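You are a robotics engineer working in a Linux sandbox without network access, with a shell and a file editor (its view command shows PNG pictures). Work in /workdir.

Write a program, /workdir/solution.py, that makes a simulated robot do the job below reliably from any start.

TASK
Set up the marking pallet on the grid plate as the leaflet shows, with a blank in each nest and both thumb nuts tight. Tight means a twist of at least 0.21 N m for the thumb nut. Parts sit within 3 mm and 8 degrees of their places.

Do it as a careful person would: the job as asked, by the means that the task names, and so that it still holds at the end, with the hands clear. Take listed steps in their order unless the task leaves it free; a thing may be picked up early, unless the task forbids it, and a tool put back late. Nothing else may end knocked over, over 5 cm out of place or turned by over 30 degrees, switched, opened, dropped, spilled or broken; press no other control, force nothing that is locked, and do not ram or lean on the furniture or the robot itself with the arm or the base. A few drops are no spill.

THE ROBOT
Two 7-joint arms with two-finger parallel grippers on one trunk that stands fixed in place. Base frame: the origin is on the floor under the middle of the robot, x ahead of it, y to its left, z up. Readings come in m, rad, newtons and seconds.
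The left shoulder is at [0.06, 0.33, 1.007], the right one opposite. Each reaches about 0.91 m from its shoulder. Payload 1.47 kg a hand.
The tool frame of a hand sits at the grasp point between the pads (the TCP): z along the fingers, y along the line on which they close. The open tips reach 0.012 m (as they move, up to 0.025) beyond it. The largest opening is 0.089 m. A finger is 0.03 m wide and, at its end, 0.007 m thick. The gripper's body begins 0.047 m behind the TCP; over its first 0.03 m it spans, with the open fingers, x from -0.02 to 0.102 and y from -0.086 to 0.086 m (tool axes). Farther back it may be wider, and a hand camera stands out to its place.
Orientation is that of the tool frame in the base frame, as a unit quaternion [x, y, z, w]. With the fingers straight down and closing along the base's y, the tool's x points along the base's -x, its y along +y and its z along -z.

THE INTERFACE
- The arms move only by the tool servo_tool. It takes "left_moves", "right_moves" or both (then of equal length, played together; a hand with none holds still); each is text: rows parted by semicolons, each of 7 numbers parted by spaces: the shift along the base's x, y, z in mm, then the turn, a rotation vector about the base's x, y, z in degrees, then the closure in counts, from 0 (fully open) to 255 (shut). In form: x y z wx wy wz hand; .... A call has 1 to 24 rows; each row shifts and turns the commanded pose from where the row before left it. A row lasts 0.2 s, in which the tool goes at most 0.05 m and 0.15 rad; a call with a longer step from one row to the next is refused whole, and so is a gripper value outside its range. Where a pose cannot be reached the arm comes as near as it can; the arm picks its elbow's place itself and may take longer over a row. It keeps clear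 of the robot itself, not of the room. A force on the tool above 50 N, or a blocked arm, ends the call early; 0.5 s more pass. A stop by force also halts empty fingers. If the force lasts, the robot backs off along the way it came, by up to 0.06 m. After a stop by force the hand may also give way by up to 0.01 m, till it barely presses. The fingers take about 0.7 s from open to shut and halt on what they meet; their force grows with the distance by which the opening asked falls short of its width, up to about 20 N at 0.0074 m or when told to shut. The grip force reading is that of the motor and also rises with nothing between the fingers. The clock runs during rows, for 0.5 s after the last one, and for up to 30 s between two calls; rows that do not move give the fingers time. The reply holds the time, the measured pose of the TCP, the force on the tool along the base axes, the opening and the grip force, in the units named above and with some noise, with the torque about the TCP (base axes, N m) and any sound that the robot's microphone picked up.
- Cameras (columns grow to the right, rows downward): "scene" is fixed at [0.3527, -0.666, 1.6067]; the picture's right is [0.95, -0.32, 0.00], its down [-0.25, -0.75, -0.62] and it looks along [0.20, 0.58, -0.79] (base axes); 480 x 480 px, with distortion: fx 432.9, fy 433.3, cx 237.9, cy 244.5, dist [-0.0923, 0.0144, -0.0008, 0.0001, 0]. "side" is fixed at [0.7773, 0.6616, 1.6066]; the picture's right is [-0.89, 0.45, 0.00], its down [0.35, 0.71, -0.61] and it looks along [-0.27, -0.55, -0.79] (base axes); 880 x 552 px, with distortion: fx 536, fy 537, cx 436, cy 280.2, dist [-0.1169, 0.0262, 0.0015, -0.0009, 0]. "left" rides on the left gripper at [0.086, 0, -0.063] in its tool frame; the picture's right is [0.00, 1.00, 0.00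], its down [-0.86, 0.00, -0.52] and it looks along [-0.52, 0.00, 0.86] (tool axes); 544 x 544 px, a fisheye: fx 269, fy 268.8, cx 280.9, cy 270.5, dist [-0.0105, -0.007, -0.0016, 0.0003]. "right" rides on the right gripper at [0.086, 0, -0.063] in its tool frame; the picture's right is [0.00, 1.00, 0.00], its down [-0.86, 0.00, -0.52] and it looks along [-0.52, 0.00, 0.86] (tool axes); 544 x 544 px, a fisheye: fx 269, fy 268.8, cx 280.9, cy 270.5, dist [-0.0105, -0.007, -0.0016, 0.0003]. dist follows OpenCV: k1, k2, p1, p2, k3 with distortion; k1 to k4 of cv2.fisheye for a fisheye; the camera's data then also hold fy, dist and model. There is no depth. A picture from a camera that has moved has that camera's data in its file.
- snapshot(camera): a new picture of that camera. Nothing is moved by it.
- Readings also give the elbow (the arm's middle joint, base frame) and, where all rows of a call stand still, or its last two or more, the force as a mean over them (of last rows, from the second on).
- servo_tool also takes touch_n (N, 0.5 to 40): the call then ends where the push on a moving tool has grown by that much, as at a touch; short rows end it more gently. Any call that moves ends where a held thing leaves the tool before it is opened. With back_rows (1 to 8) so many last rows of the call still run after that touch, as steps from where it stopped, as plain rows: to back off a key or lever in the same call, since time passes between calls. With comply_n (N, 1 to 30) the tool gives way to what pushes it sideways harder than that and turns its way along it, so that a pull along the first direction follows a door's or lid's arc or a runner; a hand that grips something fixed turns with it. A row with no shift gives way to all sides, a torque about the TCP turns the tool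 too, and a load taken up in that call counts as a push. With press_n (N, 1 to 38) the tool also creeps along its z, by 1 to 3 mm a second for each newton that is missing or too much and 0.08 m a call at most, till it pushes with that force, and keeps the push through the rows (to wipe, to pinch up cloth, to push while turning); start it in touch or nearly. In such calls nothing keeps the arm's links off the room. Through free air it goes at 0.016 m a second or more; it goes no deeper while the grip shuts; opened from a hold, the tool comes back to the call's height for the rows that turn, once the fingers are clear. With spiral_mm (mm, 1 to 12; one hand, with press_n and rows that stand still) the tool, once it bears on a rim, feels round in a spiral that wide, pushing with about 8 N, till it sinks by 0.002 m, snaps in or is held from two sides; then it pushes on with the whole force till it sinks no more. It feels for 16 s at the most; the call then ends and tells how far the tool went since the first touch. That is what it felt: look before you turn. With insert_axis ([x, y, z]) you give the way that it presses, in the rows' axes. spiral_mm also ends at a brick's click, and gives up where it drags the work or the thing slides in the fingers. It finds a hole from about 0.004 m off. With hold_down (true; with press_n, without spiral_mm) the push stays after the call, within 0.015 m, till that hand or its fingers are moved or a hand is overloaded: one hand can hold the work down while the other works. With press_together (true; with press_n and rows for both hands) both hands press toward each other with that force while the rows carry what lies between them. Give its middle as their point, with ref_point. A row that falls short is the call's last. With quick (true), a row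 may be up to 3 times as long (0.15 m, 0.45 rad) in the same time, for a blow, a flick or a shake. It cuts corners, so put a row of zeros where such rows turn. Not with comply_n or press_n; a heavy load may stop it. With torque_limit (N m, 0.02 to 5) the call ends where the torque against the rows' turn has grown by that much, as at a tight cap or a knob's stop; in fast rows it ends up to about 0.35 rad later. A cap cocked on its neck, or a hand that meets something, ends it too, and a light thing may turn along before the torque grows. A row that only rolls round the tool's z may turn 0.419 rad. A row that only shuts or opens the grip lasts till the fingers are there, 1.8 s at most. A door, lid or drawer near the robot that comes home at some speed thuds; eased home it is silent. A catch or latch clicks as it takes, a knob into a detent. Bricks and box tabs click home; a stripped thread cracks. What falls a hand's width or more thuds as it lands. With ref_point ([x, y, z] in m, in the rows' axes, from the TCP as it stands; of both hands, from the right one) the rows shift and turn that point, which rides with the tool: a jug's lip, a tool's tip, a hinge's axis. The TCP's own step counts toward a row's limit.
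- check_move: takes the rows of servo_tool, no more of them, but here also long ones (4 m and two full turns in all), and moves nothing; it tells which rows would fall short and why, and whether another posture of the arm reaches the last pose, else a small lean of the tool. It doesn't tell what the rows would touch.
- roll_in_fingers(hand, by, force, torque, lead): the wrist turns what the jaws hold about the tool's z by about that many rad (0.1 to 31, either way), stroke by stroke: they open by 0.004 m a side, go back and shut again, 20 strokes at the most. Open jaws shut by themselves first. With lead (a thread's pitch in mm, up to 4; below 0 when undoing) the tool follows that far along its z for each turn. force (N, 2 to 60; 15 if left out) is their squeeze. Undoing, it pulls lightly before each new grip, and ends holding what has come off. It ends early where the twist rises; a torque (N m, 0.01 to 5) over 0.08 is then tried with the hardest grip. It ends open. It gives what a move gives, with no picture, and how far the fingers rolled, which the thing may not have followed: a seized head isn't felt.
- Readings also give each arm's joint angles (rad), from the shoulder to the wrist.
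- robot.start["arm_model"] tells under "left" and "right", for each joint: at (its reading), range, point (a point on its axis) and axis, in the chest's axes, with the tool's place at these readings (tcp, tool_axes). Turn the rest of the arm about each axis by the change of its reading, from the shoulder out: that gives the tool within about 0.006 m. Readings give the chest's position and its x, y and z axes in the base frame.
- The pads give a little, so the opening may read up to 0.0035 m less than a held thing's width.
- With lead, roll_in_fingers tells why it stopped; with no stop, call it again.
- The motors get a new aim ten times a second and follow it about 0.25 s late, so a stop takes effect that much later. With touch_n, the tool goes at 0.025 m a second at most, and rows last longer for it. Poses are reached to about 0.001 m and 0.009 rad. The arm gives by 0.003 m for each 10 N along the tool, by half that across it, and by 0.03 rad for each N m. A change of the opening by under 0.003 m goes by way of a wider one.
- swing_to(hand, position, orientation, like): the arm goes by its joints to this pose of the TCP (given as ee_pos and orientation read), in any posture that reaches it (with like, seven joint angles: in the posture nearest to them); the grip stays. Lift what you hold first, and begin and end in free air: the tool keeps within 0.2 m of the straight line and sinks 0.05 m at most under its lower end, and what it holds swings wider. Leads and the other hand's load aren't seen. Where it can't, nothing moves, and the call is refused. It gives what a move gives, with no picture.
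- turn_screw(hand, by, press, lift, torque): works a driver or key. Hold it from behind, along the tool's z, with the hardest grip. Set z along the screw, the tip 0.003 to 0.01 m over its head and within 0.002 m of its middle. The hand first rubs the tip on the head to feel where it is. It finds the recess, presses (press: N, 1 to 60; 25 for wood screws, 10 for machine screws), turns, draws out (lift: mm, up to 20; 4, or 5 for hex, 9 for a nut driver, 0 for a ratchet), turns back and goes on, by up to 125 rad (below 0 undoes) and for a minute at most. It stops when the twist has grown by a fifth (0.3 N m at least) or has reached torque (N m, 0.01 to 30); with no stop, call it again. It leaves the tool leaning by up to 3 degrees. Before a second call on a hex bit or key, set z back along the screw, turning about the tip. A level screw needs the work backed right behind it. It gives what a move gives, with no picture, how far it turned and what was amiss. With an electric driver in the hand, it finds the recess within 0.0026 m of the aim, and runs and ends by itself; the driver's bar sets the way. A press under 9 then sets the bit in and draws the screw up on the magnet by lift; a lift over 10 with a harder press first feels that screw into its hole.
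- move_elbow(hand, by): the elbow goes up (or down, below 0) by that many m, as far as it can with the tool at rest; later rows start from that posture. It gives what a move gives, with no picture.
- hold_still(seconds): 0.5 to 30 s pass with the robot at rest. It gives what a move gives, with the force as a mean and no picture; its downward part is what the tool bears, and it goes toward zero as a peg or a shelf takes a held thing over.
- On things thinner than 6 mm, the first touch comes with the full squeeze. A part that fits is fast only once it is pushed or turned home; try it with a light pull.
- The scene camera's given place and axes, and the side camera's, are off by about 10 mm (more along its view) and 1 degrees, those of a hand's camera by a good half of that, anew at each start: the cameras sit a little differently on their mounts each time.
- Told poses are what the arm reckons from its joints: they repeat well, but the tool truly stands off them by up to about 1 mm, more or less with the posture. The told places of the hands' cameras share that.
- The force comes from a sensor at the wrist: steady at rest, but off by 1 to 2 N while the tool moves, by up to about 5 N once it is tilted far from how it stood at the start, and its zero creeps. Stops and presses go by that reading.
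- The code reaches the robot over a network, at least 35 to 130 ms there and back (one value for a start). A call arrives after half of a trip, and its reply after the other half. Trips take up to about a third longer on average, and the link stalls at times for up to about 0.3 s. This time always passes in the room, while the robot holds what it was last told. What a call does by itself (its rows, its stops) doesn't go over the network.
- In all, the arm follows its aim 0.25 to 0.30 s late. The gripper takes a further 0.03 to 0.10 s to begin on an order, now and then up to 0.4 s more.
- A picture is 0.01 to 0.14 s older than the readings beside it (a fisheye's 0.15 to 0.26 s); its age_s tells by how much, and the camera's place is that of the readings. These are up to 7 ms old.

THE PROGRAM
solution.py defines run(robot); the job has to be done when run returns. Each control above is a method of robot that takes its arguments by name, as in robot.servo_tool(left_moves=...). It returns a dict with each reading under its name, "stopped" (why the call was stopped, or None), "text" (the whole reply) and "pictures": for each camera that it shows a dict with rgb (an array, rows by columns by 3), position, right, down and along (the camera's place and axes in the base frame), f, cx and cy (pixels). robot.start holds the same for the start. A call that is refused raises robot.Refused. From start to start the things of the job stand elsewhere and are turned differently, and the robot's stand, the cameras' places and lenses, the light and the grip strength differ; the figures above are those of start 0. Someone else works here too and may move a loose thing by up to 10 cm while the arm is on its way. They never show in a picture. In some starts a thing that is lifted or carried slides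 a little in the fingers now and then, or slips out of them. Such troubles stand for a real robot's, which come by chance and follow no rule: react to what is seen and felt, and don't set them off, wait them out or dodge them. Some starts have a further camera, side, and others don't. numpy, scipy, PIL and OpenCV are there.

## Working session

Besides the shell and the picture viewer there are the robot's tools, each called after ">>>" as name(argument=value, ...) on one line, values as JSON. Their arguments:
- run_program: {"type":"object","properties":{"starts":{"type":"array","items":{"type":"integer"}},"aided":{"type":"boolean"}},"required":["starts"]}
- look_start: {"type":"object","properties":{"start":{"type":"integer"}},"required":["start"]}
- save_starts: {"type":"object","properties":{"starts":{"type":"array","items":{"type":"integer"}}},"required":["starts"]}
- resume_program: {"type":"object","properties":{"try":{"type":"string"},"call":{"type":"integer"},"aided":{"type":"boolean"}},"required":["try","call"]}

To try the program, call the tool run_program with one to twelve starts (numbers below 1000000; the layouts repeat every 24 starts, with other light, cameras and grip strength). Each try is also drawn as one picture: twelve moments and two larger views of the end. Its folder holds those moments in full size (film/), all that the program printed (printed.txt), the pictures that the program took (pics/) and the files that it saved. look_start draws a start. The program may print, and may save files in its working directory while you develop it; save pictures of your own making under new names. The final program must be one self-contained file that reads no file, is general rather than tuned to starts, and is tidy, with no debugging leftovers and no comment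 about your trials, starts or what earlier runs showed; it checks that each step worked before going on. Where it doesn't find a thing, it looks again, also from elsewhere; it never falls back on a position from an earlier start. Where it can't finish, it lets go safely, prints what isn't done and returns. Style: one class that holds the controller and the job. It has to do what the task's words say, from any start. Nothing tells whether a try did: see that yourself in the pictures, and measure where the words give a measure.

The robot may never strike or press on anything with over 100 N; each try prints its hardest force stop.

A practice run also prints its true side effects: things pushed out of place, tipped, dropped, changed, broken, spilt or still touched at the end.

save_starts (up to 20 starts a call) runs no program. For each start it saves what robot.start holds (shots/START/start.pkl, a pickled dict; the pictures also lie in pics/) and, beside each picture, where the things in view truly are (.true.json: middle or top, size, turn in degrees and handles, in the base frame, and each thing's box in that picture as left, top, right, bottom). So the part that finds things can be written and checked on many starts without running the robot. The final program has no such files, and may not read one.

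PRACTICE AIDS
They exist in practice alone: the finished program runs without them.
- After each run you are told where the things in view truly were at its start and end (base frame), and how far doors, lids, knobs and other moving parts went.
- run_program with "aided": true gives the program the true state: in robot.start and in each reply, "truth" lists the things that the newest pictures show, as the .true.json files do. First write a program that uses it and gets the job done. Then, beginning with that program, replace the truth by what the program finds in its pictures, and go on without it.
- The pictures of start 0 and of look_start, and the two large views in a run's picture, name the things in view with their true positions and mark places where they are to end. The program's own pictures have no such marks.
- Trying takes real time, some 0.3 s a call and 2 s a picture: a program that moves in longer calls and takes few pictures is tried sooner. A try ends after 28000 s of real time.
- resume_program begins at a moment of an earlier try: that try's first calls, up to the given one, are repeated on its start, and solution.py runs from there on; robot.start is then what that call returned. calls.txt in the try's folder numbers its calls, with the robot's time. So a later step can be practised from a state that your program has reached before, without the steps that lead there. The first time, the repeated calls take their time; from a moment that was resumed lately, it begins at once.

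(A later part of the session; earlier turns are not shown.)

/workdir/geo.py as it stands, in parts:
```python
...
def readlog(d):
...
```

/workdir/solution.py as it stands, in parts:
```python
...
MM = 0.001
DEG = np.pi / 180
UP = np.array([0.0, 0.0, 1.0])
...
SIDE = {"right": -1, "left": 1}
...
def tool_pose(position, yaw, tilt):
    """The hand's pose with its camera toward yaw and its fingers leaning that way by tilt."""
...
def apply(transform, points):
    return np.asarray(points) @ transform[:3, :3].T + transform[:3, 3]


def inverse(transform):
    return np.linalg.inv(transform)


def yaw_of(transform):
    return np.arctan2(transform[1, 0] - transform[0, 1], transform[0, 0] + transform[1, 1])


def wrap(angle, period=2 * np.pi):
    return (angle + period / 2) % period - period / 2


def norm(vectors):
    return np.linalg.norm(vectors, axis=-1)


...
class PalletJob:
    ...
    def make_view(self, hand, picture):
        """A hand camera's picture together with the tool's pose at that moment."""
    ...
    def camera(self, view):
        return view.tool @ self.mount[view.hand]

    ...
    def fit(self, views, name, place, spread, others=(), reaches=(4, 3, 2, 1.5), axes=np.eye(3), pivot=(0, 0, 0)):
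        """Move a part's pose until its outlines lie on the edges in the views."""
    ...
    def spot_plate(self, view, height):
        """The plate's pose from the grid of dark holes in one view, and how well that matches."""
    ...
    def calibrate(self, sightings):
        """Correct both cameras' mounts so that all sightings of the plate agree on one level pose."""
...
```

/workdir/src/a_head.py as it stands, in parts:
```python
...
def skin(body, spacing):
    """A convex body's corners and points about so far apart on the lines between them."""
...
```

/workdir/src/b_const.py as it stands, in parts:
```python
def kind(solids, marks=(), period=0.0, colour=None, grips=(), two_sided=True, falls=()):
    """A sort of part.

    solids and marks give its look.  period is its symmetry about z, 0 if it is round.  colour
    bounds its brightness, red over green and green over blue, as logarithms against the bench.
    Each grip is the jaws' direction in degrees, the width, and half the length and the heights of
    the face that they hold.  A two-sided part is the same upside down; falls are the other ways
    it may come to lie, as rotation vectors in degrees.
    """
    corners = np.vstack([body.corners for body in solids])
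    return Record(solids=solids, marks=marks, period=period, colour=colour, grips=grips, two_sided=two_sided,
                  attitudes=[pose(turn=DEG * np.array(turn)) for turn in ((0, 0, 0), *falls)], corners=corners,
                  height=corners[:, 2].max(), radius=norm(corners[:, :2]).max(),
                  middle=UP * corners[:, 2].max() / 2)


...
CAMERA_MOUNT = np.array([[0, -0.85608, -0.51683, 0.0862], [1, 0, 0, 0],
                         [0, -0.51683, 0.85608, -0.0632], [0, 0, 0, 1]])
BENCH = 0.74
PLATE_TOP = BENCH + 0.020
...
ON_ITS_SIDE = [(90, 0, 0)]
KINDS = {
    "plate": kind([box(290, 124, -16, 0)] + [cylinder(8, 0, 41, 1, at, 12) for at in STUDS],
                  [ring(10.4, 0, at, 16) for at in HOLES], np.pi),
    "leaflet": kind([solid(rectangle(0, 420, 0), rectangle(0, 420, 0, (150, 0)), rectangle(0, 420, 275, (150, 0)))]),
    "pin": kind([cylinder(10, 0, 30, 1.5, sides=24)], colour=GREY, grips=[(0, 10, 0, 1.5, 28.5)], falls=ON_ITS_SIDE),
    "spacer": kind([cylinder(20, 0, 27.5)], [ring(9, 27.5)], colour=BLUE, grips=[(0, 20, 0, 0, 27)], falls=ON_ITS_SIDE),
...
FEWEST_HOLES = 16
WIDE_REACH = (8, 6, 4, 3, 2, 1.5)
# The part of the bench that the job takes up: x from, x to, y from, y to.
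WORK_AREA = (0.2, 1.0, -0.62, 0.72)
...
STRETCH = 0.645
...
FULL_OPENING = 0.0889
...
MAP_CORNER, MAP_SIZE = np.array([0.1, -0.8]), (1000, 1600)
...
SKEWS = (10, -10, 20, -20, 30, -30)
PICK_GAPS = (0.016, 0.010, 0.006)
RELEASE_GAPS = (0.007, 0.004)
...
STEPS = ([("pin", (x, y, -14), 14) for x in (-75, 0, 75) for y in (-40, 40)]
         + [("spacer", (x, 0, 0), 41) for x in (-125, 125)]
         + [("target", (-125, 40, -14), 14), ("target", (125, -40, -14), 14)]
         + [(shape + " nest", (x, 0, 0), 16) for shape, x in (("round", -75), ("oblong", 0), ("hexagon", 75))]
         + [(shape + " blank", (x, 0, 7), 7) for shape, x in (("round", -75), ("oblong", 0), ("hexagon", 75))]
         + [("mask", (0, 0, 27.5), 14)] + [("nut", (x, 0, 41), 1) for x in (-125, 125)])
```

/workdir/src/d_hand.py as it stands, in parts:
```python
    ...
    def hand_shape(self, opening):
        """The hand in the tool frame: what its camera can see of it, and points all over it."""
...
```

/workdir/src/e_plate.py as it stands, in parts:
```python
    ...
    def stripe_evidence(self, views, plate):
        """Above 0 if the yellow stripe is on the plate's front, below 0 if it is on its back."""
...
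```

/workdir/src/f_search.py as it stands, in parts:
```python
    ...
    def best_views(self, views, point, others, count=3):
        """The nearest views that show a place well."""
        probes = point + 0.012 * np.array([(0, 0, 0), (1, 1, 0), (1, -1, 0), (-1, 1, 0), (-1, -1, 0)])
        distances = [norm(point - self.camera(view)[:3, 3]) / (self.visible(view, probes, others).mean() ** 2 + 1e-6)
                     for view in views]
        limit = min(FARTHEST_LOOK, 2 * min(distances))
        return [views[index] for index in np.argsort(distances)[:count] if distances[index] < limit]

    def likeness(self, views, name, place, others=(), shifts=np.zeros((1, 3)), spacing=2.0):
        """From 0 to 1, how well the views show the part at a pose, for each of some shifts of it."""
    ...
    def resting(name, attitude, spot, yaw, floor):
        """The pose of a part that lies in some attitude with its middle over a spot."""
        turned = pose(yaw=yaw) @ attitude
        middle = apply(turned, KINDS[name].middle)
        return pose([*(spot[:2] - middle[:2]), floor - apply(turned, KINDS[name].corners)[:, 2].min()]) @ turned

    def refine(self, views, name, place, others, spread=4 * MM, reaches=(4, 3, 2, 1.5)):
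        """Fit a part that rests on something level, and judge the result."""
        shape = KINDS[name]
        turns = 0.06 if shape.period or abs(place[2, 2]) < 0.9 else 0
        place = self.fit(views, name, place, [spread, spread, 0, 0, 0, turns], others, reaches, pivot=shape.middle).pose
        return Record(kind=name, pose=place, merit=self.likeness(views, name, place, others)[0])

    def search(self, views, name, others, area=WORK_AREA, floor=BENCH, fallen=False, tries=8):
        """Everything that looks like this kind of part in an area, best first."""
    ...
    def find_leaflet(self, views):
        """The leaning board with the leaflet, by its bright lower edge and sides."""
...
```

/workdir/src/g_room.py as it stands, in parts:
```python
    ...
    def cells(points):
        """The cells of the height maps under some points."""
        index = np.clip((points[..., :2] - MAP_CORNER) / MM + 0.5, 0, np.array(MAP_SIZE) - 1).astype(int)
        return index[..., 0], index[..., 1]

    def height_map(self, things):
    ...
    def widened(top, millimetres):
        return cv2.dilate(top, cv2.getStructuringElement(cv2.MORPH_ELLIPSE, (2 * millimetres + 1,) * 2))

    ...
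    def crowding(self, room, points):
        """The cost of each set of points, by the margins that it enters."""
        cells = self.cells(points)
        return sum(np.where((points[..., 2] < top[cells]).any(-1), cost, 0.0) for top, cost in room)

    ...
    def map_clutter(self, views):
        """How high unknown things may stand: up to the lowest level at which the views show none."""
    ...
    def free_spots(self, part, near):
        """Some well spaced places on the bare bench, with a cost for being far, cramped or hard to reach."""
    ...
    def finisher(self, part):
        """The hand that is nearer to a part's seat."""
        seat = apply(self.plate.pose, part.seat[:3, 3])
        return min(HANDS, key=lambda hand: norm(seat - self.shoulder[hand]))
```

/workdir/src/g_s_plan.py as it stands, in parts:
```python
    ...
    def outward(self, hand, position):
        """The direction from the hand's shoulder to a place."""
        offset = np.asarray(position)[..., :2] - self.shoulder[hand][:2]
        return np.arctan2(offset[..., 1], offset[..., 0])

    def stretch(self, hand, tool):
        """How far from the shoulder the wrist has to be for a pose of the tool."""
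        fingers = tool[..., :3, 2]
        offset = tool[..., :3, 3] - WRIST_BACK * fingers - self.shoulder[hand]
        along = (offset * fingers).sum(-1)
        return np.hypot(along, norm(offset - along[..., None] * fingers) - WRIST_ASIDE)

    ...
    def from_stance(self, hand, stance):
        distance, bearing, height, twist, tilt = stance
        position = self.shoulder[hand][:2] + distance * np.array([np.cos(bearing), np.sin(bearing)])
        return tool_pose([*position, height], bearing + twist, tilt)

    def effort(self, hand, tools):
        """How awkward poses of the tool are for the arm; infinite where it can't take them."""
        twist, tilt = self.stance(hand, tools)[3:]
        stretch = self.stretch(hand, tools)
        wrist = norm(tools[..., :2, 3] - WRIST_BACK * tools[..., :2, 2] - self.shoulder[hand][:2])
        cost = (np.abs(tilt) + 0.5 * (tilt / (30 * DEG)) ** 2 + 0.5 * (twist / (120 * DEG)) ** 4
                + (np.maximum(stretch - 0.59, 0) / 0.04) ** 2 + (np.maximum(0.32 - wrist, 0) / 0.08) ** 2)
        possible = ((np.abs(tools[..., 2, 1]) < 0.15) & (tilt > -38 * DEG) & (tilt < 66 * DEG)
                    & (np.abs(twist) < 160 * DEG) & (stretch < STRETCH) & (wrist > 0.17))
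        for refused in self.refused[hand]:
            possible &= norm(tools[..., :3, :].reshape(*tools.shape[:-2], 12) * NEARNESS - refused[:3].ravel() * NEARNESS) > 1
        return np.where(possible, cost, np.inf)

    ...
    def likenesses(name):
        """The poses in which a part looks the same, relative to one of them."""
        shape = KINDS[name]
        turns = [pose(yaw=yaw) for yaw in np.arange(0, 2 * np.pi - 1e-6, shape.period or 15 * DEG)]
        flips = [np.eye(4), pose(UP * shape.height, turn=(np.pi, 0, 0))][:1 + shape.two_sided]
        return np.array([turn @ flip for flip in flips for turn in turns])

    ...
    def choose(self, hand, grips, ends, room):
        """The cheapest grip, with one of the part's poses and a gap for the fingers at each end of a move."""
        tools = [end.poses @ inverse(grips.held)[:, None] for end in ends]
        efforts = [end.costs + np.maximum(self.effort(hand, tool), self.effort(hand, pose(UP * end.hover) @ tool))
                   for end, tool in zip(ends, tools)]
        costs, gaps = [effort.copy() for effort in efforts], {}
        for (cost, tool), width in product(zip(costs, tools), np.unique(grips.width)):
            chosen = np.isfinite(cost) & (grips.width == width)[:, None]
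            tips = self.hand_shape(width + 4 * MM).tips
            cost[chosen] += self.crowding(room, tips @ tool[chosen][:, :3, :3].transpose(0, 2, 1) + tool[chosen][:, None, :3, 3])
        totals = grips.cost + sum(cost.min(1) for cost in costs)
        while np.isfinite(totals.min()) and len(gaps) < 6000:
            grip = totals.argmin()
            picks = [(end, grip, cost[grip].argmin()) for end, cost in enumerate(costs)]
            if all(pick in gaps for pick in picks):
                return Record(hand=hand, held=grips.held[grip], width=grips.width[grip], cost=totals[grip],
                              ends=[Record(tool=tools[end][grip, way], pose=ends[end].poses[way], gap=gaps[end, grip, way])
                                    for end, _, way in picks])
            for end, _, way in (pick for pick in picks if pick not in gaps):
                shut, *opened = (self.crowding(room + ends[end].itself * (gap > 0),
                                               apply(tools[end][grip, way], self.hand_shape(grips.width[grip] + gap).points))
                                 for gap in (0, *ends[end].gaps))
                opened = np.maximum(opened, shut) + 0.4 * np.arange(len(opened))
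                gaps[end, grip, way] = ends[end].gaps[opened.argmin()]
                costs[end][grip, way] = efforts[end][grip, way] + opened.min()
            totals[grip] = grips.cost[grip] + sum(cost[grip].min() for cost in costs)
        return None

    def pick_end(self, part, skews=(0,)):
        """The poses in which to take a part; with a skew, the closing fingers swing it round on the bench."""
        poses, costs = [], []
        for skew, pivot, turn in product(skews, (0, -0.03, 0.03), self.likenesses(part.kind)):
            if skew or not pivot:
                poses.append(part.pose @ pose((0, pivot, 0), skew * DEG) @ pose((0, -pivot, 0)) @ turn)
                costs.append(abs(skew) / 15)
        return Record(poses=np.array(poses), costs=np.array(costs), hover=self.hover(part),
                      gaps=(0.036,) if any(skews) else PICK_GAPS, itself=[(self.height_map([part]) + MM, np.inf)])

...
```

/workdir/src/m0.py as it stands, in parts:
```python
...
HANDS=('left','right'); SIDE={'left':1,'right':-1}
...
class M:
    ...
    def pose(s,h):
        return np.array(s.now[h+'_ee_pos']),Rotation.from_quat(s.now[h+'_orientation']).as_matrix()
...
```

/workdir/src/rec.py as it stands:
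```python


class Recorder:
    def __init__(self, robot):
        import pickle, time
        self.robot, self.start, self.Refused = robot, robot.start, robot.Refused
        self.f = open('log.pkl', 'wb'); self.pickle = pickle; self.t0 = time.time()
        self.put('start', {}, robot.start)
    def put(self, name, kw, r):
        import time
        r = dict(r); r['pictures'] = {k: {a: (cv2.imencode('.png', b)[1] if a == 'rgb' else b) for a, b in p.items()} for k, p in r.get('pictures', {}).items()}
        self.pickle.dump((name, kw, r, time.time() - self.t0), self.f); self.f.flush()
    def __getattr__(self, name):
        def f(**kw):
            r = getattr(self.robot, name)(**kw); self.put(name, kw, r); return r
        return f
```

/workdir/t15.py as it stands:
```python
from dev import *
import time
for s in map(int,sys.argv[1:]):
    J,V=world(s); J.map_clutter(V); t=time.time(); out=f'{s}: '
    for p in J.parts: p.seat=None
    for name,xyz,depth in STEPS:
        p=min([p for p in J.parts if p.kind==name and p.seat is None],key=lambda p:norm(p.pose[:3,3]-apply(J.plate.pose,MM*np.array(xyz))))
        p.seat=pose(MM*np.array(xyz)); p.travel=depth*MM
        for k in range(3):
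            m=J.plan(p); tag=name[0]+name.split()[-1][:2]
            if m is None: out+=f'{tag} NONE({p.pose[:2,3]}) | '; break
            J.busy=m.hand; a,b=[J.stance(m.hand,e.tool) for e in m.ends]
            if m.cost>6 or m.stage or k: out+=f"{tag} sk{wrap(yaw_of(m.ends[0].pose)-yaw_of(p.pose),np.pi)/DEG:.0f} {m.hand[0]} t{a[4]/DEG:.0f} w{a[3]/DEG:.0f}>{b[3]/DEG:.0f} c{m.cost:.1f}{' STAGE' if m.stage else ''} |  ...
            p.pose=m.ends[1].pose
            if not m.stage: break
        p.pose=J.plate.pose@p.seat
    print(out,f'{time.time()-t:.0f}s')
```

```bash
cd /workdir; grep -v "^MOUNT\|^TR\|^import\|^np" x/e4.py | sed -n '/^def run/,$p' | cut -c1-260; cut -c1-200 runs/011_start3/printed.txt | head -24; echo; cut -c1-200 runs/014_start3/printed.txt | tail -12
```

```text
def run(robot):
    J=X(Recorder(robot)); h='right'; J.closure[h]=255
    T=J.tool(h); c=T[:3,3].copy(); yaw=J.outward(h,c); z=c[2]; total=0
    def at(a,z): return tool_pose([c[0],c[1],z],a,0)
    def turn(a0,a1,z0,z1,step,**o):
        n=int(np.ceil(abs(a1-a0)/step)); rows='; '.join([f'0 0 {(z1-z0)/n*1000:.4f} 0 0 {(a1-a0)/n/DEG:.3f} {J.closure[h]}']*n)
        return J.call('servo_tool',right_moves=rows,**o)
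    a=np.arctan2(T[1,0],T[0,0]); lo=yaw-1.5
    for k in range(14):
        z1=z-(a-lo)*0.00125/2/np.pi
        r=turn(a,lo,z,z1,0.3 if total<30 else 0.13,torque_limit=0.12); T=J.tool(h); b=yaw+wrap(np.arctan2(T[1,0],T[0,0])-yaw); total+=a-b; z-=(a-b)*0.00125/2/np.pi; J.say(h,f'turn {total:.1f}')
        if r['stopped']: break
        J.set_opening(h,0.036); J.follow(h,[],still=1)
        turn(b,yaw+1.5,z,z,0.41); a=yaw+1.5
        J.closure[h]=255; J.follow(h,[],still=1); J.say(h,'regrip')
    for k in range(14):
        turn(0,-0.04,0,0,0.02); J.say(h,f'more {np.arctan2(J.tool(h)[1,0],J.tool(h)[0,0]):.3f}')
        if J.now[h+'_wrist_torque'][2]>0.42: break
    J.call('hold_still',seconds=2); J.say(h,'still')
    J.leave(h,0.028); J.snapshot(h)
    J.go(h,tool_pose([0.45,-0.15,0.95],0,0))
    J.go('left',tool_pose([0.45,0.3,1.05],-0.3,0))
    J.set_opening('left',1)
    J.go('left',tool_pose([0.45,0.12,0.97],-np.pi/2,75*DEG))
    for a,o in ((0,0.0),(-np.pi/2,0.05),(np.pi/2,0.05),(0,0.05),(0,0.089)):
        J.set_opening(h,o); J.go(h,tool_pose([0.45,-0.03 if a<1 else -0.1,0.94],a,0),4); J.snapshot('left')
turn 1.7       t479.3 p[577.6 -62.1 826.7] F[-0.5  1.7 -0.8] M[ 0.08  0.04 -0.01] o27.3 g20.2  
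regrip         t483.8 p[577.9 -63.4 826.7] F[ 0.5 -0.2 -0.3] M[ 0.02 -0.03  0.02] o27.9 g20.0  
turn 4.7       t486.4 p[577.8 -62.7 825.8] F[-0.6 -0.9 -0.2] M[ 0.07 -0.07  0.02] o27.9 g19.7  
regrip         t490.7 p[577.7 -63.4 825.9] F[ 0.6  0.1 -0.1] M[ 0.   -0.03  0.04] o27.9 g20.0  
turn 7.7       t493.4 p[577.5 -62.6 825.2] F[-0.8 -0.6  2.3] M[0.   0.03 0.  ] o27.9 g19.8  
regrip         t497.7 p[577.4 -62.9 824.1] F[ 0.1  0.  -0.1] M[ 0.02 -0.06  0.01] o27.5 g19.8  
turn 10.7      t500.7 p[577.8 -63.1 823.5] F[ 0.2 -0.6 -0.2] M[0.01 0.05 0.03] o27.3 g19.8  
regrip         t505.0 p[577.3 -63.  823.9] F[ 1.1 -0.3 -0.2] M[0.02 0.05 0.04] o27.5 g19.8  
turn 13.7      t507.7 p[577.8 -63.4 823.2] F[ 0.  -1.2  2.3] M[0.04 0.06 0.  ] o27.5 g19.6  
regrip         t512.1 p[577.7 -63.3 822.7] F[ 0.9 -0.2 -0.1] M[0.05 0.04 0.02] o27.9 g20.3  
turn 16.7      t514.8 p[577.9 -63.3 822.1] F[ 0.3 -0.4 -0.3] M[-0.01  0.06  0.01] o27.9 g19.8  
regrip         t519.1 p[577.4 -63.4 821.6] F[0.2 0.  0. ] M[0.01 0.04 0.02] o27.9 g19.8  
turn 19.7      t521.7 p[577.7 -63.2 821.2] F[-0.6 -0.8  2.5] M[0.01 0.01 0.03] o27.5 g19.6  
regrip         t526.1 p[577.1 -63.1 820.1] F[-1.3 -1.1  0.1] M[0.01 0.06 0.01] o27.3 g20.1  
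turn 22.7      t528.7 p[577.7 -63.5 819.5] F[-0.5 -0.6  0. ] M[-0.04  0.03  0.03] o27.3 g19.3  
regrip         t533.0 p[577.3 -63.2 819.8] F[ 0.  -0.6  0.9] M[0.04 0.09 0.03] o27.5 g19.6  
turn 25.7      t535.6 p[577.8 -63.4 819.1] F[ 0.  -0.9  1.9] M[ 0.07 -0.05  0.03] o27.5 g20.3  
regrip         t540.1 p[577.5 -63.4 818.5] F[-0.7 -0.5 -0.3] M[0.01 0.05 0.01] o27.9 g19.8  
turn 28.2      t542.8 p[577.3 -63.1 818. ] F[-0.2 -0.5 -0.1] M[ 0.02 -0.01 -0.04] o27.9 g19.4  stopped in row 9 (right hand): the torque grew by the amount asked; the commanded pose is now the measure
more -0.559    t543.9 p[577.3 -63.1 818. ] F[ 0.  -0.4 -0.3] M[0.03 0.01 0.04] o27.9 g20.2  
more -0.597    t544.9 p[577.3 -63.1 818. ] F[-0.1 -0.1 -0.1] M[0.03 0.01 0.04] o27.9 g19.7  
more -0.637    t546.0 p[577.3 -63.1 818. ] F[-0.4  0.1  0. ] M[ 0.01 -0.01  0.05] o27.9 g20.5  
more -0.681    t547.0 p[577.3 -63.1 818. ] F[-0.1 -0.4 -0.1] M[0.05 0.   0.02] o27.9 g19.6  
more -0.718    t548.0 p[577.4 -63.1 818. ] F[ 0.3 -0.1 -0.1] M[-0.02  0.05  0.05] o27.9 g19.5  

0.01/0 0.01/-0 0.04/-0 -0.04/0 0.06/-0 0.10/-0 0.19/-0 0.06/0 0.23/0 0.21/-0 0.07/1 0.09/0 0.24/-0 0.19/0 0.09/-0 0.17/-0 0.22/-0 0.15/0 0.09/-0 0.29/-0
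still          t708.9 p[577.  -63.3 822.7] F[ 0.3 -1.1 -0.4] M[-0.02 -0.13  0.17] o27.3 g20.5  
0.22/1 0.13/-0 0.19/-0 0.26/0 0.14/0 0.02/0 0.26/-0 0.11/-0 0.08/0 0.36/-0 0.22/-0 0.11/-0 0.17/0 0.25/0 0.12/0 0.07/0 0.29/0 0.20/1 0.11/1 0.28/1
still          t739.2 p[577.1 -63.7 820.9] F[-5.6 -2.7  2.2] M[-0.04 -0.02  0.21] o27.3 g19.9  
0.21/-0 0.15/-1 0.01/-0 0.22/-0 0.14/0 0.04/0 0.29/0 0.18/0 0.09/0 0.30/0 0.24/-0 0.16/-0 -0.03/0 0.25/1 0.17/-0 0.09/-0 0.31/-0 0.23/-0 0.10/1 0.15/1
still          t769.5 p[577.6 -64.  821.3] F[ 1.8 -2.5  0.1] M[ 0.   -0.09  0.08] o26.8 g19.9  
0.25/0 0.16/0 -0.02/-0 0.24/0 0.18/0 0.05/0 0.29/0 0.21/-0 0.09/0 0.19/0 0.23/-0 0.11/0 0.05/-0 0.23/0 0.17/0 0.04/0 0.32/1 0.18/0 0.10/1 0.19/1
still          t799.6 p[577.3 -63.8 821.3] F[ 1.3 -0.9  0.2] M[0.04 0.11 0.09] o27.3 g20.0  
0.23/0 0.16/0 0.00/0 0.21/0 0.19/0 0.12/0 0.25/0 0.17/0 0.11/0 0.10/0 0.25/-0 0.13/0 0.06/-0 0.20/1 0.18/-0 0.09/-0 0.22/1 0.20/1 0.08/0 0.01/0
still          t829.5 p[576.9 -63.4 821.1] F[-3.9 -0.5  1.2] M[-0.07  0.09  0.  ] o27.3 g19.7  
opened         t831.0 p[577.2 -63.4 821.2] F[ 0.  -0.7  0.3] M[ 0.1  -0.01  0.  ] o34.3 g0.1  
left           t832.4 p[577.5 -63.4 851.8] F[ 0.2 -0.3  0.2] M[0.04 0.03 0.  ] o34.3 g0.1  
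```

```bash
cd /workdir; rm -f src/m0.py; cat > src/class.py <<'E'
class PalletJob:
    """Finds the parts with the hand cameras and builds the pallet with both arms.

    A step that goes wrong raises RuntimeError; the part is then looked for or gripped anew.
    """

    def __init__(self, robot):
        self.robot = robot
        self.now = robot.start
        chest, axes = np.array(self.now["chest position"]), np.array(self.now["chest axes"])
        self.shoulder = {hand: chest + self.now["arm_model"][hand]["point"][0] @ axes for hand in HANDS}
        self.mount = {hand: CAMERA_MOUNT for hand in HANDS}
        self.closure = {hand: 0 for hand in HANDS}
        self.refused = {hand: [] for hand in HANDS}
        self.hand_shapes = {}
        self.busy = None
        self.load = None
        self.plate = self.leaflet = self.bench = None
        self.parts = []
        self.clutter = np.full(MAP_SIZE, BENCH, np.float32)
E
cat > src/h_motion.py <<'E'

    # ------------------------------------------------------------------ moving

    def call(self, control, **arguments):
        """Use a control, keep its readings and notice when the load has left the fingers."""
        reply = getattr(self.robot, control)(**arguments)
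        if "left_ee_pos" in reply:
            self.now = reply
            load = self.load
            if load and reply[load.hand + "_opening"] < load.width - GRIP_TOLERANCE:
                self.load = None
                self.lose(load.part, (self.tool(load.hand) @ load.held)[:3, 3])
                raise RuntimeError("it slipped out of the fingers")
        return reply

    def tool(self, hand):
        return pose(self.now[hand + "_ee_pos"], turn=Rotation.from_quat(self.now[hand + "_orientation"]).as_rotvec())

    def upward_force(self, hand):
        return self.now.get(hand + "_mean force", self.now[hand + "_wrist_force"])[2]

    def snapshot(self, hand):
        return self.make_view(hand, self.call("snapshot", camera=hand)["pictures"][hand])

    def rows(self, hand, path, step, turn):
        """The rows that lead the tool through some poses in steps no longer than these."""
        rows, last = [], self.tool(hand)
        for goal in path:
            shift = goal[:3, 3] - last[:3, 3]
            rotation = Rotation.from_matrix(goal[:3, :3] @ last[:3, :3].T).as_rotvec()
            count = int(np.ceil(max(norm(shift) / step, norm(rotation) / turn, 1)))
            rows += [np.r_[shift / MM, rotation / DEG] / count] * count
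            last = goal
        return rows

    def send(self, control, hand, rows, **options):
        text = "; ".join(" ".join(f"{value:.3f}" for value in row) + f" {self.closure[hand]}" for row in rows)
        return self.call(control, **{hand + "_moves": text}, **options)

    def follow(self, hand, path, step=0.045, turn=0.145, still=0, **options):
        """Lead the tool through some poses and rest for some rows; gives the reason if it was stopped."""
        rows = self.rows(hand, path, step, turn) + [np.zeros(6)] * still
        for first in range(0, len(rows), MOST_ROWS):
            stopped = self.send("servo_tool", hand, rows[first:first + MOST_ROWS], **options)["stopped"]
            if stopped:
                return stopped
        return None

    def set_opening(self, hand, opening):
        """Choose the opening that the next rows ask for."""
        self.closure[hand] = int(np.clip(round(255 * (1 - opening / FULL_OPENING)), 0, 255))

    def move_fingers(self, hand, opening):
        self.set_opening(hand, opening)
        self.follow(hand, [], still=2)
        return self.now[hand + "_opening"]

    def rise(self, hand, height):
        self.follow(hand, [pose(UP * height) @ self.tool(hand)], step=0.016, still=1)

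    def route(self, hand, goal):
        """The lowest way round the shoulder on which the hand and its load pass over everything."""
        opening = max(self.now[hand + "_opening"], FULL_OPENING * (1 - self.closure[hand] / 255))
        points = self.hand_shape(opening).points
        if self.load and self.load.hand == hand:
            bodies = KINDS[self.load.part.kind].solids
            points = np.vstack([points] + [apply(self.load.held, skin(body, 8 * MM)) for body in bodies])
        top = self.widened(np.maximum(self.height_map(self.things()), self.clutter), TRAVEL_ASIDE) + TRAVEL_ABOVE
        start = self.tool(hand)
        first, last = self.stance(hand, start), self.stance(hand, goal)
        change, routes = last - first, []
        for inward in (0, 0.05, 0.1, 0.16):
            length = norm(goal[:3, 3] - start[:3, 3]) + 2.5 * inward
            shares = np.linspace(0, 1, int(max(length / 0.034, np.hypot(change[1] + change[3], change[4]) / 0.135)) + 2)
            stances = first + shares[:, None] * change
            stances[:, 0] -= inward * np.sin(np.pi * shares)
            swept = np.array([apply(self.from_stance(hand, stance), points) for stance in stances])
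            lifts = np.maximum((top[self.cells(swept)] - swept[..., 2]).max(1), 0)
            apart = np.abs(np.arange(len(lifts)) - np.arange(len(lifts))[:, None])
            lifts = (lifts - 0.02 * np.maximum(apart - 1, 0)).max(1)
            stances[:, 2] += lifts
            for stance in stances:
                stance[0] -= 1.1 * max(0.0, self.stretch(hand, self.from_stance(hand, stance)) - STRETCH)
            routes.append((lifts.max() + 0.4 * inward, stances))
        stances = min(routes, key=lambda route: route[0])[1]
        return [self.from_stance(hand, stance) for stance in stances] + [goal]

    def reachable(self, hand, path, beyond):
        stops = path[::-1][::len(path) // (MOST_ROWS - 4) + 1][::-1] + list(beyond)
        verdict = self.send("check_move", hand, self.rows(hand, stops, 4.0, np.pi))["text"]
        if "fall short" in verdict: self.note("  check:", verdict)  # dev
        return "fall short" not in verdict

    def travel(self, hand, goal, beyond=()):
        """Take the hand to a pose from which it can go on to those beyond; the other hand waits aside."""
        if self.busy not in (None, hand):
            self.park(self.busy)
        self.busy = hand
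        path = self.route(hand, goal)
        if not self.reachable(hand, path, beyond):
            self.unwind(hand)
            path = self.route(hand, goal)
            if not self.reachable(hand, path, beyond):
                self.refused[hand].append(goal)
                raise RuntimeError("the arm can't get there")
        stopped = self.follow(hand, path, still=2)
        if stopped or norm(self.tool(hand)[:3, 3] - goal[:3, 3]) > 5 * MM:
            self.refused[hand].append(goal)
            raise RuntimeError(f"the arm fell short ({stopped})")

    def unwind(self, hand):
        """Bring the arm into its plain posture, high over the bench."""
        goal = self.from_stance(hand, (0.42, 0.0, 1.02, 0.0, 0.0))
        stance = self.stance(hand, self.tool(hand))
        stance[0], stance[2] = min(stance[0], 0.55), max(stance[2], 0.98)
        self.follow(hand, self.route(hand, self.from_stance(hand, stance)), still=1)
        self.call("swing_to", hand=hand, position=list(goal[:3, 3]), like=PLAIN_POSTURE[hand],
                  orientation=list(Rotation.from_matrix(goal[:3, :3]).as_quat()))

    def park(self, hand):
        self.busy = None
        place = (PARKING[0], SIDE[hand] * PARKING[1], PARKING[2])
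        self.travel(hand, tool_pose(place, self.outward(hand, place), 0.0))
        self.busy = None

    def vantage(self, hand, point, twist=0, tilt=0, height=0.1):
        """A cost and a pose, near this twist and tilt in degrees, from which the hand's camera sees a point."""
        room, points, options = self.room(), self.hand_shape(FULL_OPENING).points, []
        for turn, lean, extra in product(range(-120, 121, 20), (0, 15, 30, 45), (0, 0.04, 0.08)):
            tool = tool_pose((0, 0, 0), self.outward(hand, point) + turn * DEG, lean * DEG)
            eye, sight = apply(tool, CAMERA_MOUNT[:3, 3]), tool[:3, :3] @ LINE_OF_SIGHT
            tool[:3, 3] = point - eye + sight * (height + extra + eye[2]) / sight[2]
            cost = 0.5 * self.effort(hand, tool) + ((turn - twist) / 35) ** 2 + ((lean - tilt) / 15) ** 2 + 20 * extra
            if np.isfinite(cost):
                options.append((cost + 3 * self.crowding(room, apply(tool, points) - 0.015 * UP), tool))
        return min(options, key=lambda option: option[0], default=(np.inf, None))

    def look_at(self, point, twist=0, tilt=0, height=0.1, hands=HANDS):
        """A list of at most one view of a point, taken by the hand that has it easier."""
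        options = {hand: self.vantage(hand, np.array(point), twist, tilt, height) for hand in hands}
        hand = min(hands, key=lambda hand: options[hand][0] + 1.5 * (hand != self.busy))
        if not np.isfinite(options[hand][0]):
            return []
        self.set_opening(hand, FULL_OPENING)
        return self.look_from(hand, options[hand][1])

    def look_from(self, hand, tool):
        try:
            self.travel(hand, tool)
        except RuntimeError as trouble:
            print(f"A view was left out: {trouble}.")
            return []
        return [self.snapshot(hand)]
E
cat > src/i_survey.py <<'E'

    # ------------------------------------------------------------------ taking stock

    def survey(self):
        """Look over the bench, calibrate the cameras on the plate and find the parts."""
        views = [self.make_view(hand, self.robot.start["pictures"][hand]) for hand in HANDS]
        self.leaflet = self.find_leaflet(views)
        for hand in HANDS:
            self.set_opening(hand, 0.0)
            for number, (x, y, z, tilt) in enumerate(SURVEY_POSES[hand]):
                tool = tool_pose((x, y, z), self.outward(hand, (x, y)), tilt * DEG)
                board = [(self.widened(self.height_map([self.leaflet]), 20), 1.0)]
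                while self.crowding(board, apply(tool, self.hand_shape(0.0).points)):
                    tool[0, 3] -= 0.02
                views += self.look_from(hand, tool)
                if number == 0:
                    self.leaflet = self.find_leaflet(views)
        self.find_plate(views)
        self.leaflet = self.find_leaflet(views)
        for name in SEARCH_ORDER:
            count = sum(step[0] == name for step in STEPS)
            found = self.search(views, name, self.things(), tries=80 if name == "pin" else 4 + 4 * count)
            self.note(name, [round(part.merit, 2) for part in found[:count + 1]])  # dev
            poses = [part.pose for part in found[:count] if part.merit > KINDS[name].merit]
            self.parts += [Record(kind=name, pose=place, last=None, seat=None, seated=False, staged=False)
                           for place in poses + [None] * (count - len(poses))]
        self.map_clutter(views)

    def find_plate(self, views):
        """Find the plate, view it from several sides with each camera, and tell its front from its back."""
        sightings = []

        def add(new_views):
            for view in new_views:
                found = self.spot_plate(view)
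                if found:
                    sightings.append((view, inverse(self.camera(view)) @ found.pose))
            return new_views

        add(views)
        for x, y in product((0.6, 0.45, 0.75), (0.05, -0.15, 0.25)):
            if not sightings:
                views += add(self.look_at((x, y, PLATE_TOP)))
        if not sightings:
            raise RuntimeError("the plate was not found")
        self.plate = Record(kind="plate", pose=self.calibrate(sightings))
        for hand in HANDS[::-1]:
            for twist, tilt in ((100, 0), (0, 0), (0, 30), (-100, 0)):
                views += add(self.look_at(self.plate.pose[:3, 3], twist * SIDE[hand], tilt, hands=[hand]))
        self.plate.pose = self.calibrate(sightings)
        evidence = self.stripe_evidence(views, self.plate.pose)
        for y in (-0.14, 0.14):
            if abs(evidence) < 1.5:
                views += self.look_at(apply(self.plate.pose, (0, y, 0)), height=0.08)
                evidence = self.stripe_evidence(views, self.plate.pose)
        self.plate.pose = self.plate.pose @ pose(yaw=np.pi * (evidence < 0))
        self.note("plate", self.plate.pose[:3, 3] / MM, round(yaw_of(self.plate.pose) / DEG, 1), "sightings", len(sightings), "stripe", round(evidence, 1), "mounts", [(inverse(CAMERA_MOUNT) @ m)[:3, 3] / MM for m in self.mount.values()])  # dev

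    # ------------------------------------------------------------------ keeping track

    @staticmethod
    def lose(part, near):
        part.pose, part.last, part.seated = None, np.array(near), False

    def neighbours(self, part, place):
        """The known things that may hide some of a part at a pose."""
        return [thing for thing in self.things(part) if self.apart(thing, place[:3, 3]) < 0.1 + KINDS[part.kind].radius]

    def relocate(self, part, view):
        """Fit a loose part anew in a view; False if it isn't about where it was."""
        others = self.neighbours(part, part.pose)
        found = max((self.refine([view], part.kind, part.pose, others, reaches=reaches) for reaches in (WIDE_REACH, NEAR_REACH)),
                    key=lambda found: found.merit)
        self.note("  see", part.kind, (found.pose - part.pose)[:2, 3] / MM, round(wrap(yaw_of(found.pose) - yaw_of(part.pose)) / DEG, 1), "merit", round(found.merit, 2), view=view, kind=part.kind, place=found.pose)  # dev
        if found.merit > KINDS[part.kind].merit:
            part.pose = found.pose
        return found.merit > KINDS[part.kind].merit

    def relocate_plate(self, view, others):
        """Fit the plate anew in a view, and with it all that sits on it; gives its pose as that view has it."""
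        found = self.fit([view], "plate", self.plate.pose, [2 * MM, 2 * MM, MM, 0, 0, 0.01], others, WIDE_REACH[1:])
        self.note("  plate", found.change[[0, 1, 2, 5]] / MM, "support", round(found.support, 2), found.count, view=view, kind="plate", place=found.pose)  # dev
        if found.support < 0.35:
            raise RuntimeError("the plate is not where it was")
        self.plate.pose = pose([*found.pose[:2, 3], PLATE_TOP], yaw_of(found.pose))
        for part in self.parts:
            if part.seated:
                part.pose = self.plate.pose @ part.seat
        return found.pose

    def seems_seated(self, part, views):
        """Whether the views show a part in its seat."""
        seat = self.plate.pose @ part.seat
        others, turns = self.neighbours(part, seat), 0.02 * bool(KINDS[part.kind].period)
        found = self.fit(views, part.kind, seat, [1.5 * MM, 1.5 * MM, 0, 0, 0, turns], others, NEAR_REACH)
        merit = self.likeness(views, part.kind, found.pose, others)[0]
        self.note("  seat", part.kind, found.change[[0, 1, 5]] / MM, "support", round(found.support, 2), found.count, "merit", round(merit, 2), view=views[-1], kind=part.kind, place=found.pose)  # dev
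        return merit > 0.6 * KINDS[part.kind].merit and norm(found.change[:2]) < 2.8 * MM and abs(found.change[5]) < 6 * DEG

    def candidates(self, part, views, spot, rejected):
        """Where some views may show a missing part near a spot, however it lies, best first."""
        area, others = np.repeat(spot[:2], 2) + 0.16 * np.array([-1, 1, -1, 1]), self.things()
        floors = [BENCH, PLATE_TOP] + [PLATE_TOP + 0.014] * any("nest" in other.kind and other.seated for other in self.parts)
        found = [guess for floor in floors
                 for guess in self.search(views, part.kind, others, area, floor, True, 30 if part.kind == "pin" else 5)]
        found = [guess for guess in found if guess.merit > 0.7 * KINDS[part.kind].merit
                 and all(self.apart(other, apply(guess.pose, KINDS[part.kind].middle)) > 2 * MM for other in others + rejected)]
        return sorted(found, key=lambda guess: -guess.merit)

    def find_again(self, part):
        """Look for a missing part, first where it was last and then ever farther from there."""
        near = self.plate.pose[:3, 3] if part.last is None else part.last
        spots = sorted(((x, y) for x in np.arange(0.32, 0.9, 0.18) for y in np.arange(-0.45, 0.6, 0.2)),
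                       key=lambda spot: norm(spot - near[:2]))
        rejected = []
        for spot in [near[:2]] + spots:
            views = self.look_at((*spot, BENCH), -40, height=0.13) + self.look_at((*spot, BENCH), 40, height=0.13)
            if views and norm(spot - apply(self.plate.pose, part.seat[:3, 3])[:2]) < 0.06 and self.seems_seated(part, views):
                return self.record_seated(part)
            for guess in self.candidates(part, views, np.array(spot), rejected)[:2]:
                middle, others = apply(guess.pose, KINDS[part.kind].middle), self.neighbours(part, guess.pose)
                close = self.look_at(middle, height=0.07)
                found = self.refine(close + self.best_views(views, middle, others), part.kind, guess.pose, others, reaches=WIDE_REACH[1:])
                self.note("  candidate", middle / MM, "up", found.pose[2, 2].round(2), round(guess.merit, 2), round(found.merit, 2), view=(close + views)[0], kind=part.kind, place=found.pose)  # dev
                if found.merit > KINDS[part.kind].merit:
                    part.pose, part.staged = found.pose, False
                    return None
                rejected.append(guess)
        raise LookupError("it was not found")

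    def record_seated(self, part):
        part.pose, part.seated = self.plate.pose @ part.seat, True
E
cat > src/j_work.py <<'E'

    # ------------------------------------------------------------------ handling one part

    def pick(self, part):
        """Hover over a part, look at it, grip it and lift it; it stays if the look calls for a new plan."""
        move = self.plan(part)
        if move is None:
            raise LookupError("no arm can grip it")
        hand, end, hover = move.hand, move.ends[0], self.hover(part)
        self.note("PICK", part.kind, hand, "tilt/twist", self.stance(hand, end.tool)[:2:-1] / DEG, "cost", round(move.cost, 1), "gap", end.gap, "stage" * bool(move.stage), "at", part.pose[:3, 3] / MM)  # dev
        self.set_opening(hand, move.width + end.gap)
        self.travel(hand, pose(UP * hover) @ end.tool, [end.tool])
        view, expected = self.snapshot(hand), part.pose
        if not self.relocate(part, view):
            self.lose(part, expected[:3, 3])
            raise RuntimeError("it is not where it was")
        tool = part.pose @ inverse(expected) @ end.tool
        if norm((tool - end.tool)[:3, 3]) > 6 * MM:
            return
        felt = self.follow(hand, [pose(UP * (hover - 0.004)) @ tool, tool], step=0.005, still=2, touch_n=7)
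        if felt and self.tool(hand)[2, 3] > tool[2, 3] + 2 * MM:
            self.rise(hand, hover)
            self.refused[hand].append(pose(UP * hover) @ end.tool)
            raise RuntimeError("the fingers met something on the way down")
        if norm((self.tool(hand) - tool)[:3, 3]) > MM:
            self.follow(hand, [tool], still=2)
        opening, miss = self.move_fingers(hand, 0.0), (inverse(self.tool(hand)) @ tool)[:3, 3]
        self.note("  shut", round(opening / MM, 1), "miss", miss / MM, "grip", self.now[hand + "_grip_force"])  # dev
        if not -GRIP_TOLERANCE < opening - move.width < 2 * MM:
            self.move_fingers(hand, max(opening, move.width) + end.gap)
            self.rise(hand, hover)
            self.lose(part, expected[:3, 3])
            raise RuntimeError("the fingers did not close on it")
        self.load = Record(part=part, hand=hand, held=pose(miss * (1, 0, 1)) @ move.held, width=move.width,
                           stage=move.stage, misses=0)
        part.pose = None
        self.rise(hand, hover)

    def carry(self, end):
        """Bring the load over the best of an end's poses; gives that choice, or None."""
        load = self.load
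        grip = Record(held=load.held[None], width=np.array([load.width]), cost=np.zeros(1))
        move = self.choose(load.hand, grip, [end], self.room()) if len(end.poses) else None
        if move is None:
            return None
        self.travel(load.hand, pose(UP * end.hover) @ move.ends[0].tool, [move.ends[0].tool])
        return move.ends[0]

    def let_go(self, gap):
        load, self.load = self.load, None
        self.move_fingers(load.hand, load.width + gap)
        self.rise(load.hand, self.hover(load.part) + 0.005)

    def set_down(self):
        """Put the load on a free spot of the bench, to be gripped anew."""
        load, part = self.load, self.load.part
        near, attitudes = self.tool(load.hand)[:3, 3], KINDS[part.kind].attitudes
        end = self.carry(self.bench_end(part, near, load.stage or attitudes[:1])) or self.carry(self.bench_end(part, near, attitudes))
        if end is None:
            raise LookupError("there is no place to set it down")
        self.follow(load.hand, [pose(UP * 0.02) @ end.tool], still=1)
        self.follow(load.hand, [pose(UP * -0.005) @ end.tool], step=0.003, touch_n=3)
        self.note("  down", end.pose[:3, 3] / MM, (self.tool(load.hand) - end.tool)[:3, 3] / MM)  # dev
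        part.pose, part.staged = end.pose, True
        self.let_go(end.gap)

    def inspect_load(self, view):
        """The load's pose in the tool frame as the camera has it, or None if it has slid in the fingers."""
        load, shape = self.load, KINDS[self.load.part.kind]
        place, turns = view.tool @ load.held, 0.01 * bool(shape.period)
        found = self.fit([view], load.part.kind, place, [2 * MM, MM, 0, 0, 0.03, turns], reaches=WIDE_REACH[1:],
                         axes=view.tool[:3, :3], pivot=inverse(load.held)[:3, 3])
        self.note("  held", found.change[[0, 1, 4, 5]] / MM, "doubt", found.doubt[[0, 1, 4, 5]] / MM, "support", round(found.support, 2), found.count, "merit", round(self.likeness([view], load.part.kind, found.pose)[0], 2), view=view, kind=load.part.kind, place=found.pose, nominal=place)  # dev
        if abs(found.change[0]) > 2 * MM or abs(found.change[4]) > 5 * DEG:
            return None
        return pose((0, np.clip(found.change[1], -MM, MM), 0), np.clip(found.change[5], -0.015, 0.015)) @ load.held

    def aim(self, view, seat):
        """The tool's pose that has the load in its seat, by one view of both; None if the load has slid."""
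        load = self.load
        held = self.inspect_load(view)
        others = [part for part in self.things(self.plate)] + [Record(kind=load.part.kind, pose=view.tool @ load.held)]
        goal = self.relocate_plate(view, others) @ seat
        for nest in self.parts:
            if nest.seated and nest.kind == load.part.kind.replace("blank", "nest") != load.part.kind:
                found = self.fit([view], nest.kind, goal @ inverse(seat) @ nest.seat, [0.5 * MM, 0.5 * MM, 0, 0, 0, 0.01],
                                 [other for other in others if other is not nest], NEAR_REACH[1:])
                self.note("  nest", found.change[[0, 1, 5]] / MM, "support", round(found.support, 2), found.count, view=view, kind=nest.kind, place=found.pose)  # dev
                goal = found.pose @ inverse(nest.seat) @ seat
        return None if held is None else goal @ inverse(held)

    def press_home(self, hand, goal, depth):
        """Lower the load by feel until it bears on its seat; False if it stays on a rim."""
        self.follow(hand, [pose(UP * (depth + 0.003)) @ goal, pose(UP * -0.004) @ goal], step=0.004, touch_n=6)
        spirals = 1
        for _ in range(8):
            before = self.tool(hand)[2, 3]
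            self.follow(hand, [], still=4, press_n=PRESS, insert_axis=[0, 0, -1])
            left, bearing = self.tool(hand)[2, 3] - goal[2, 3], self.upward_force(hand) > 0.5 * PRESS
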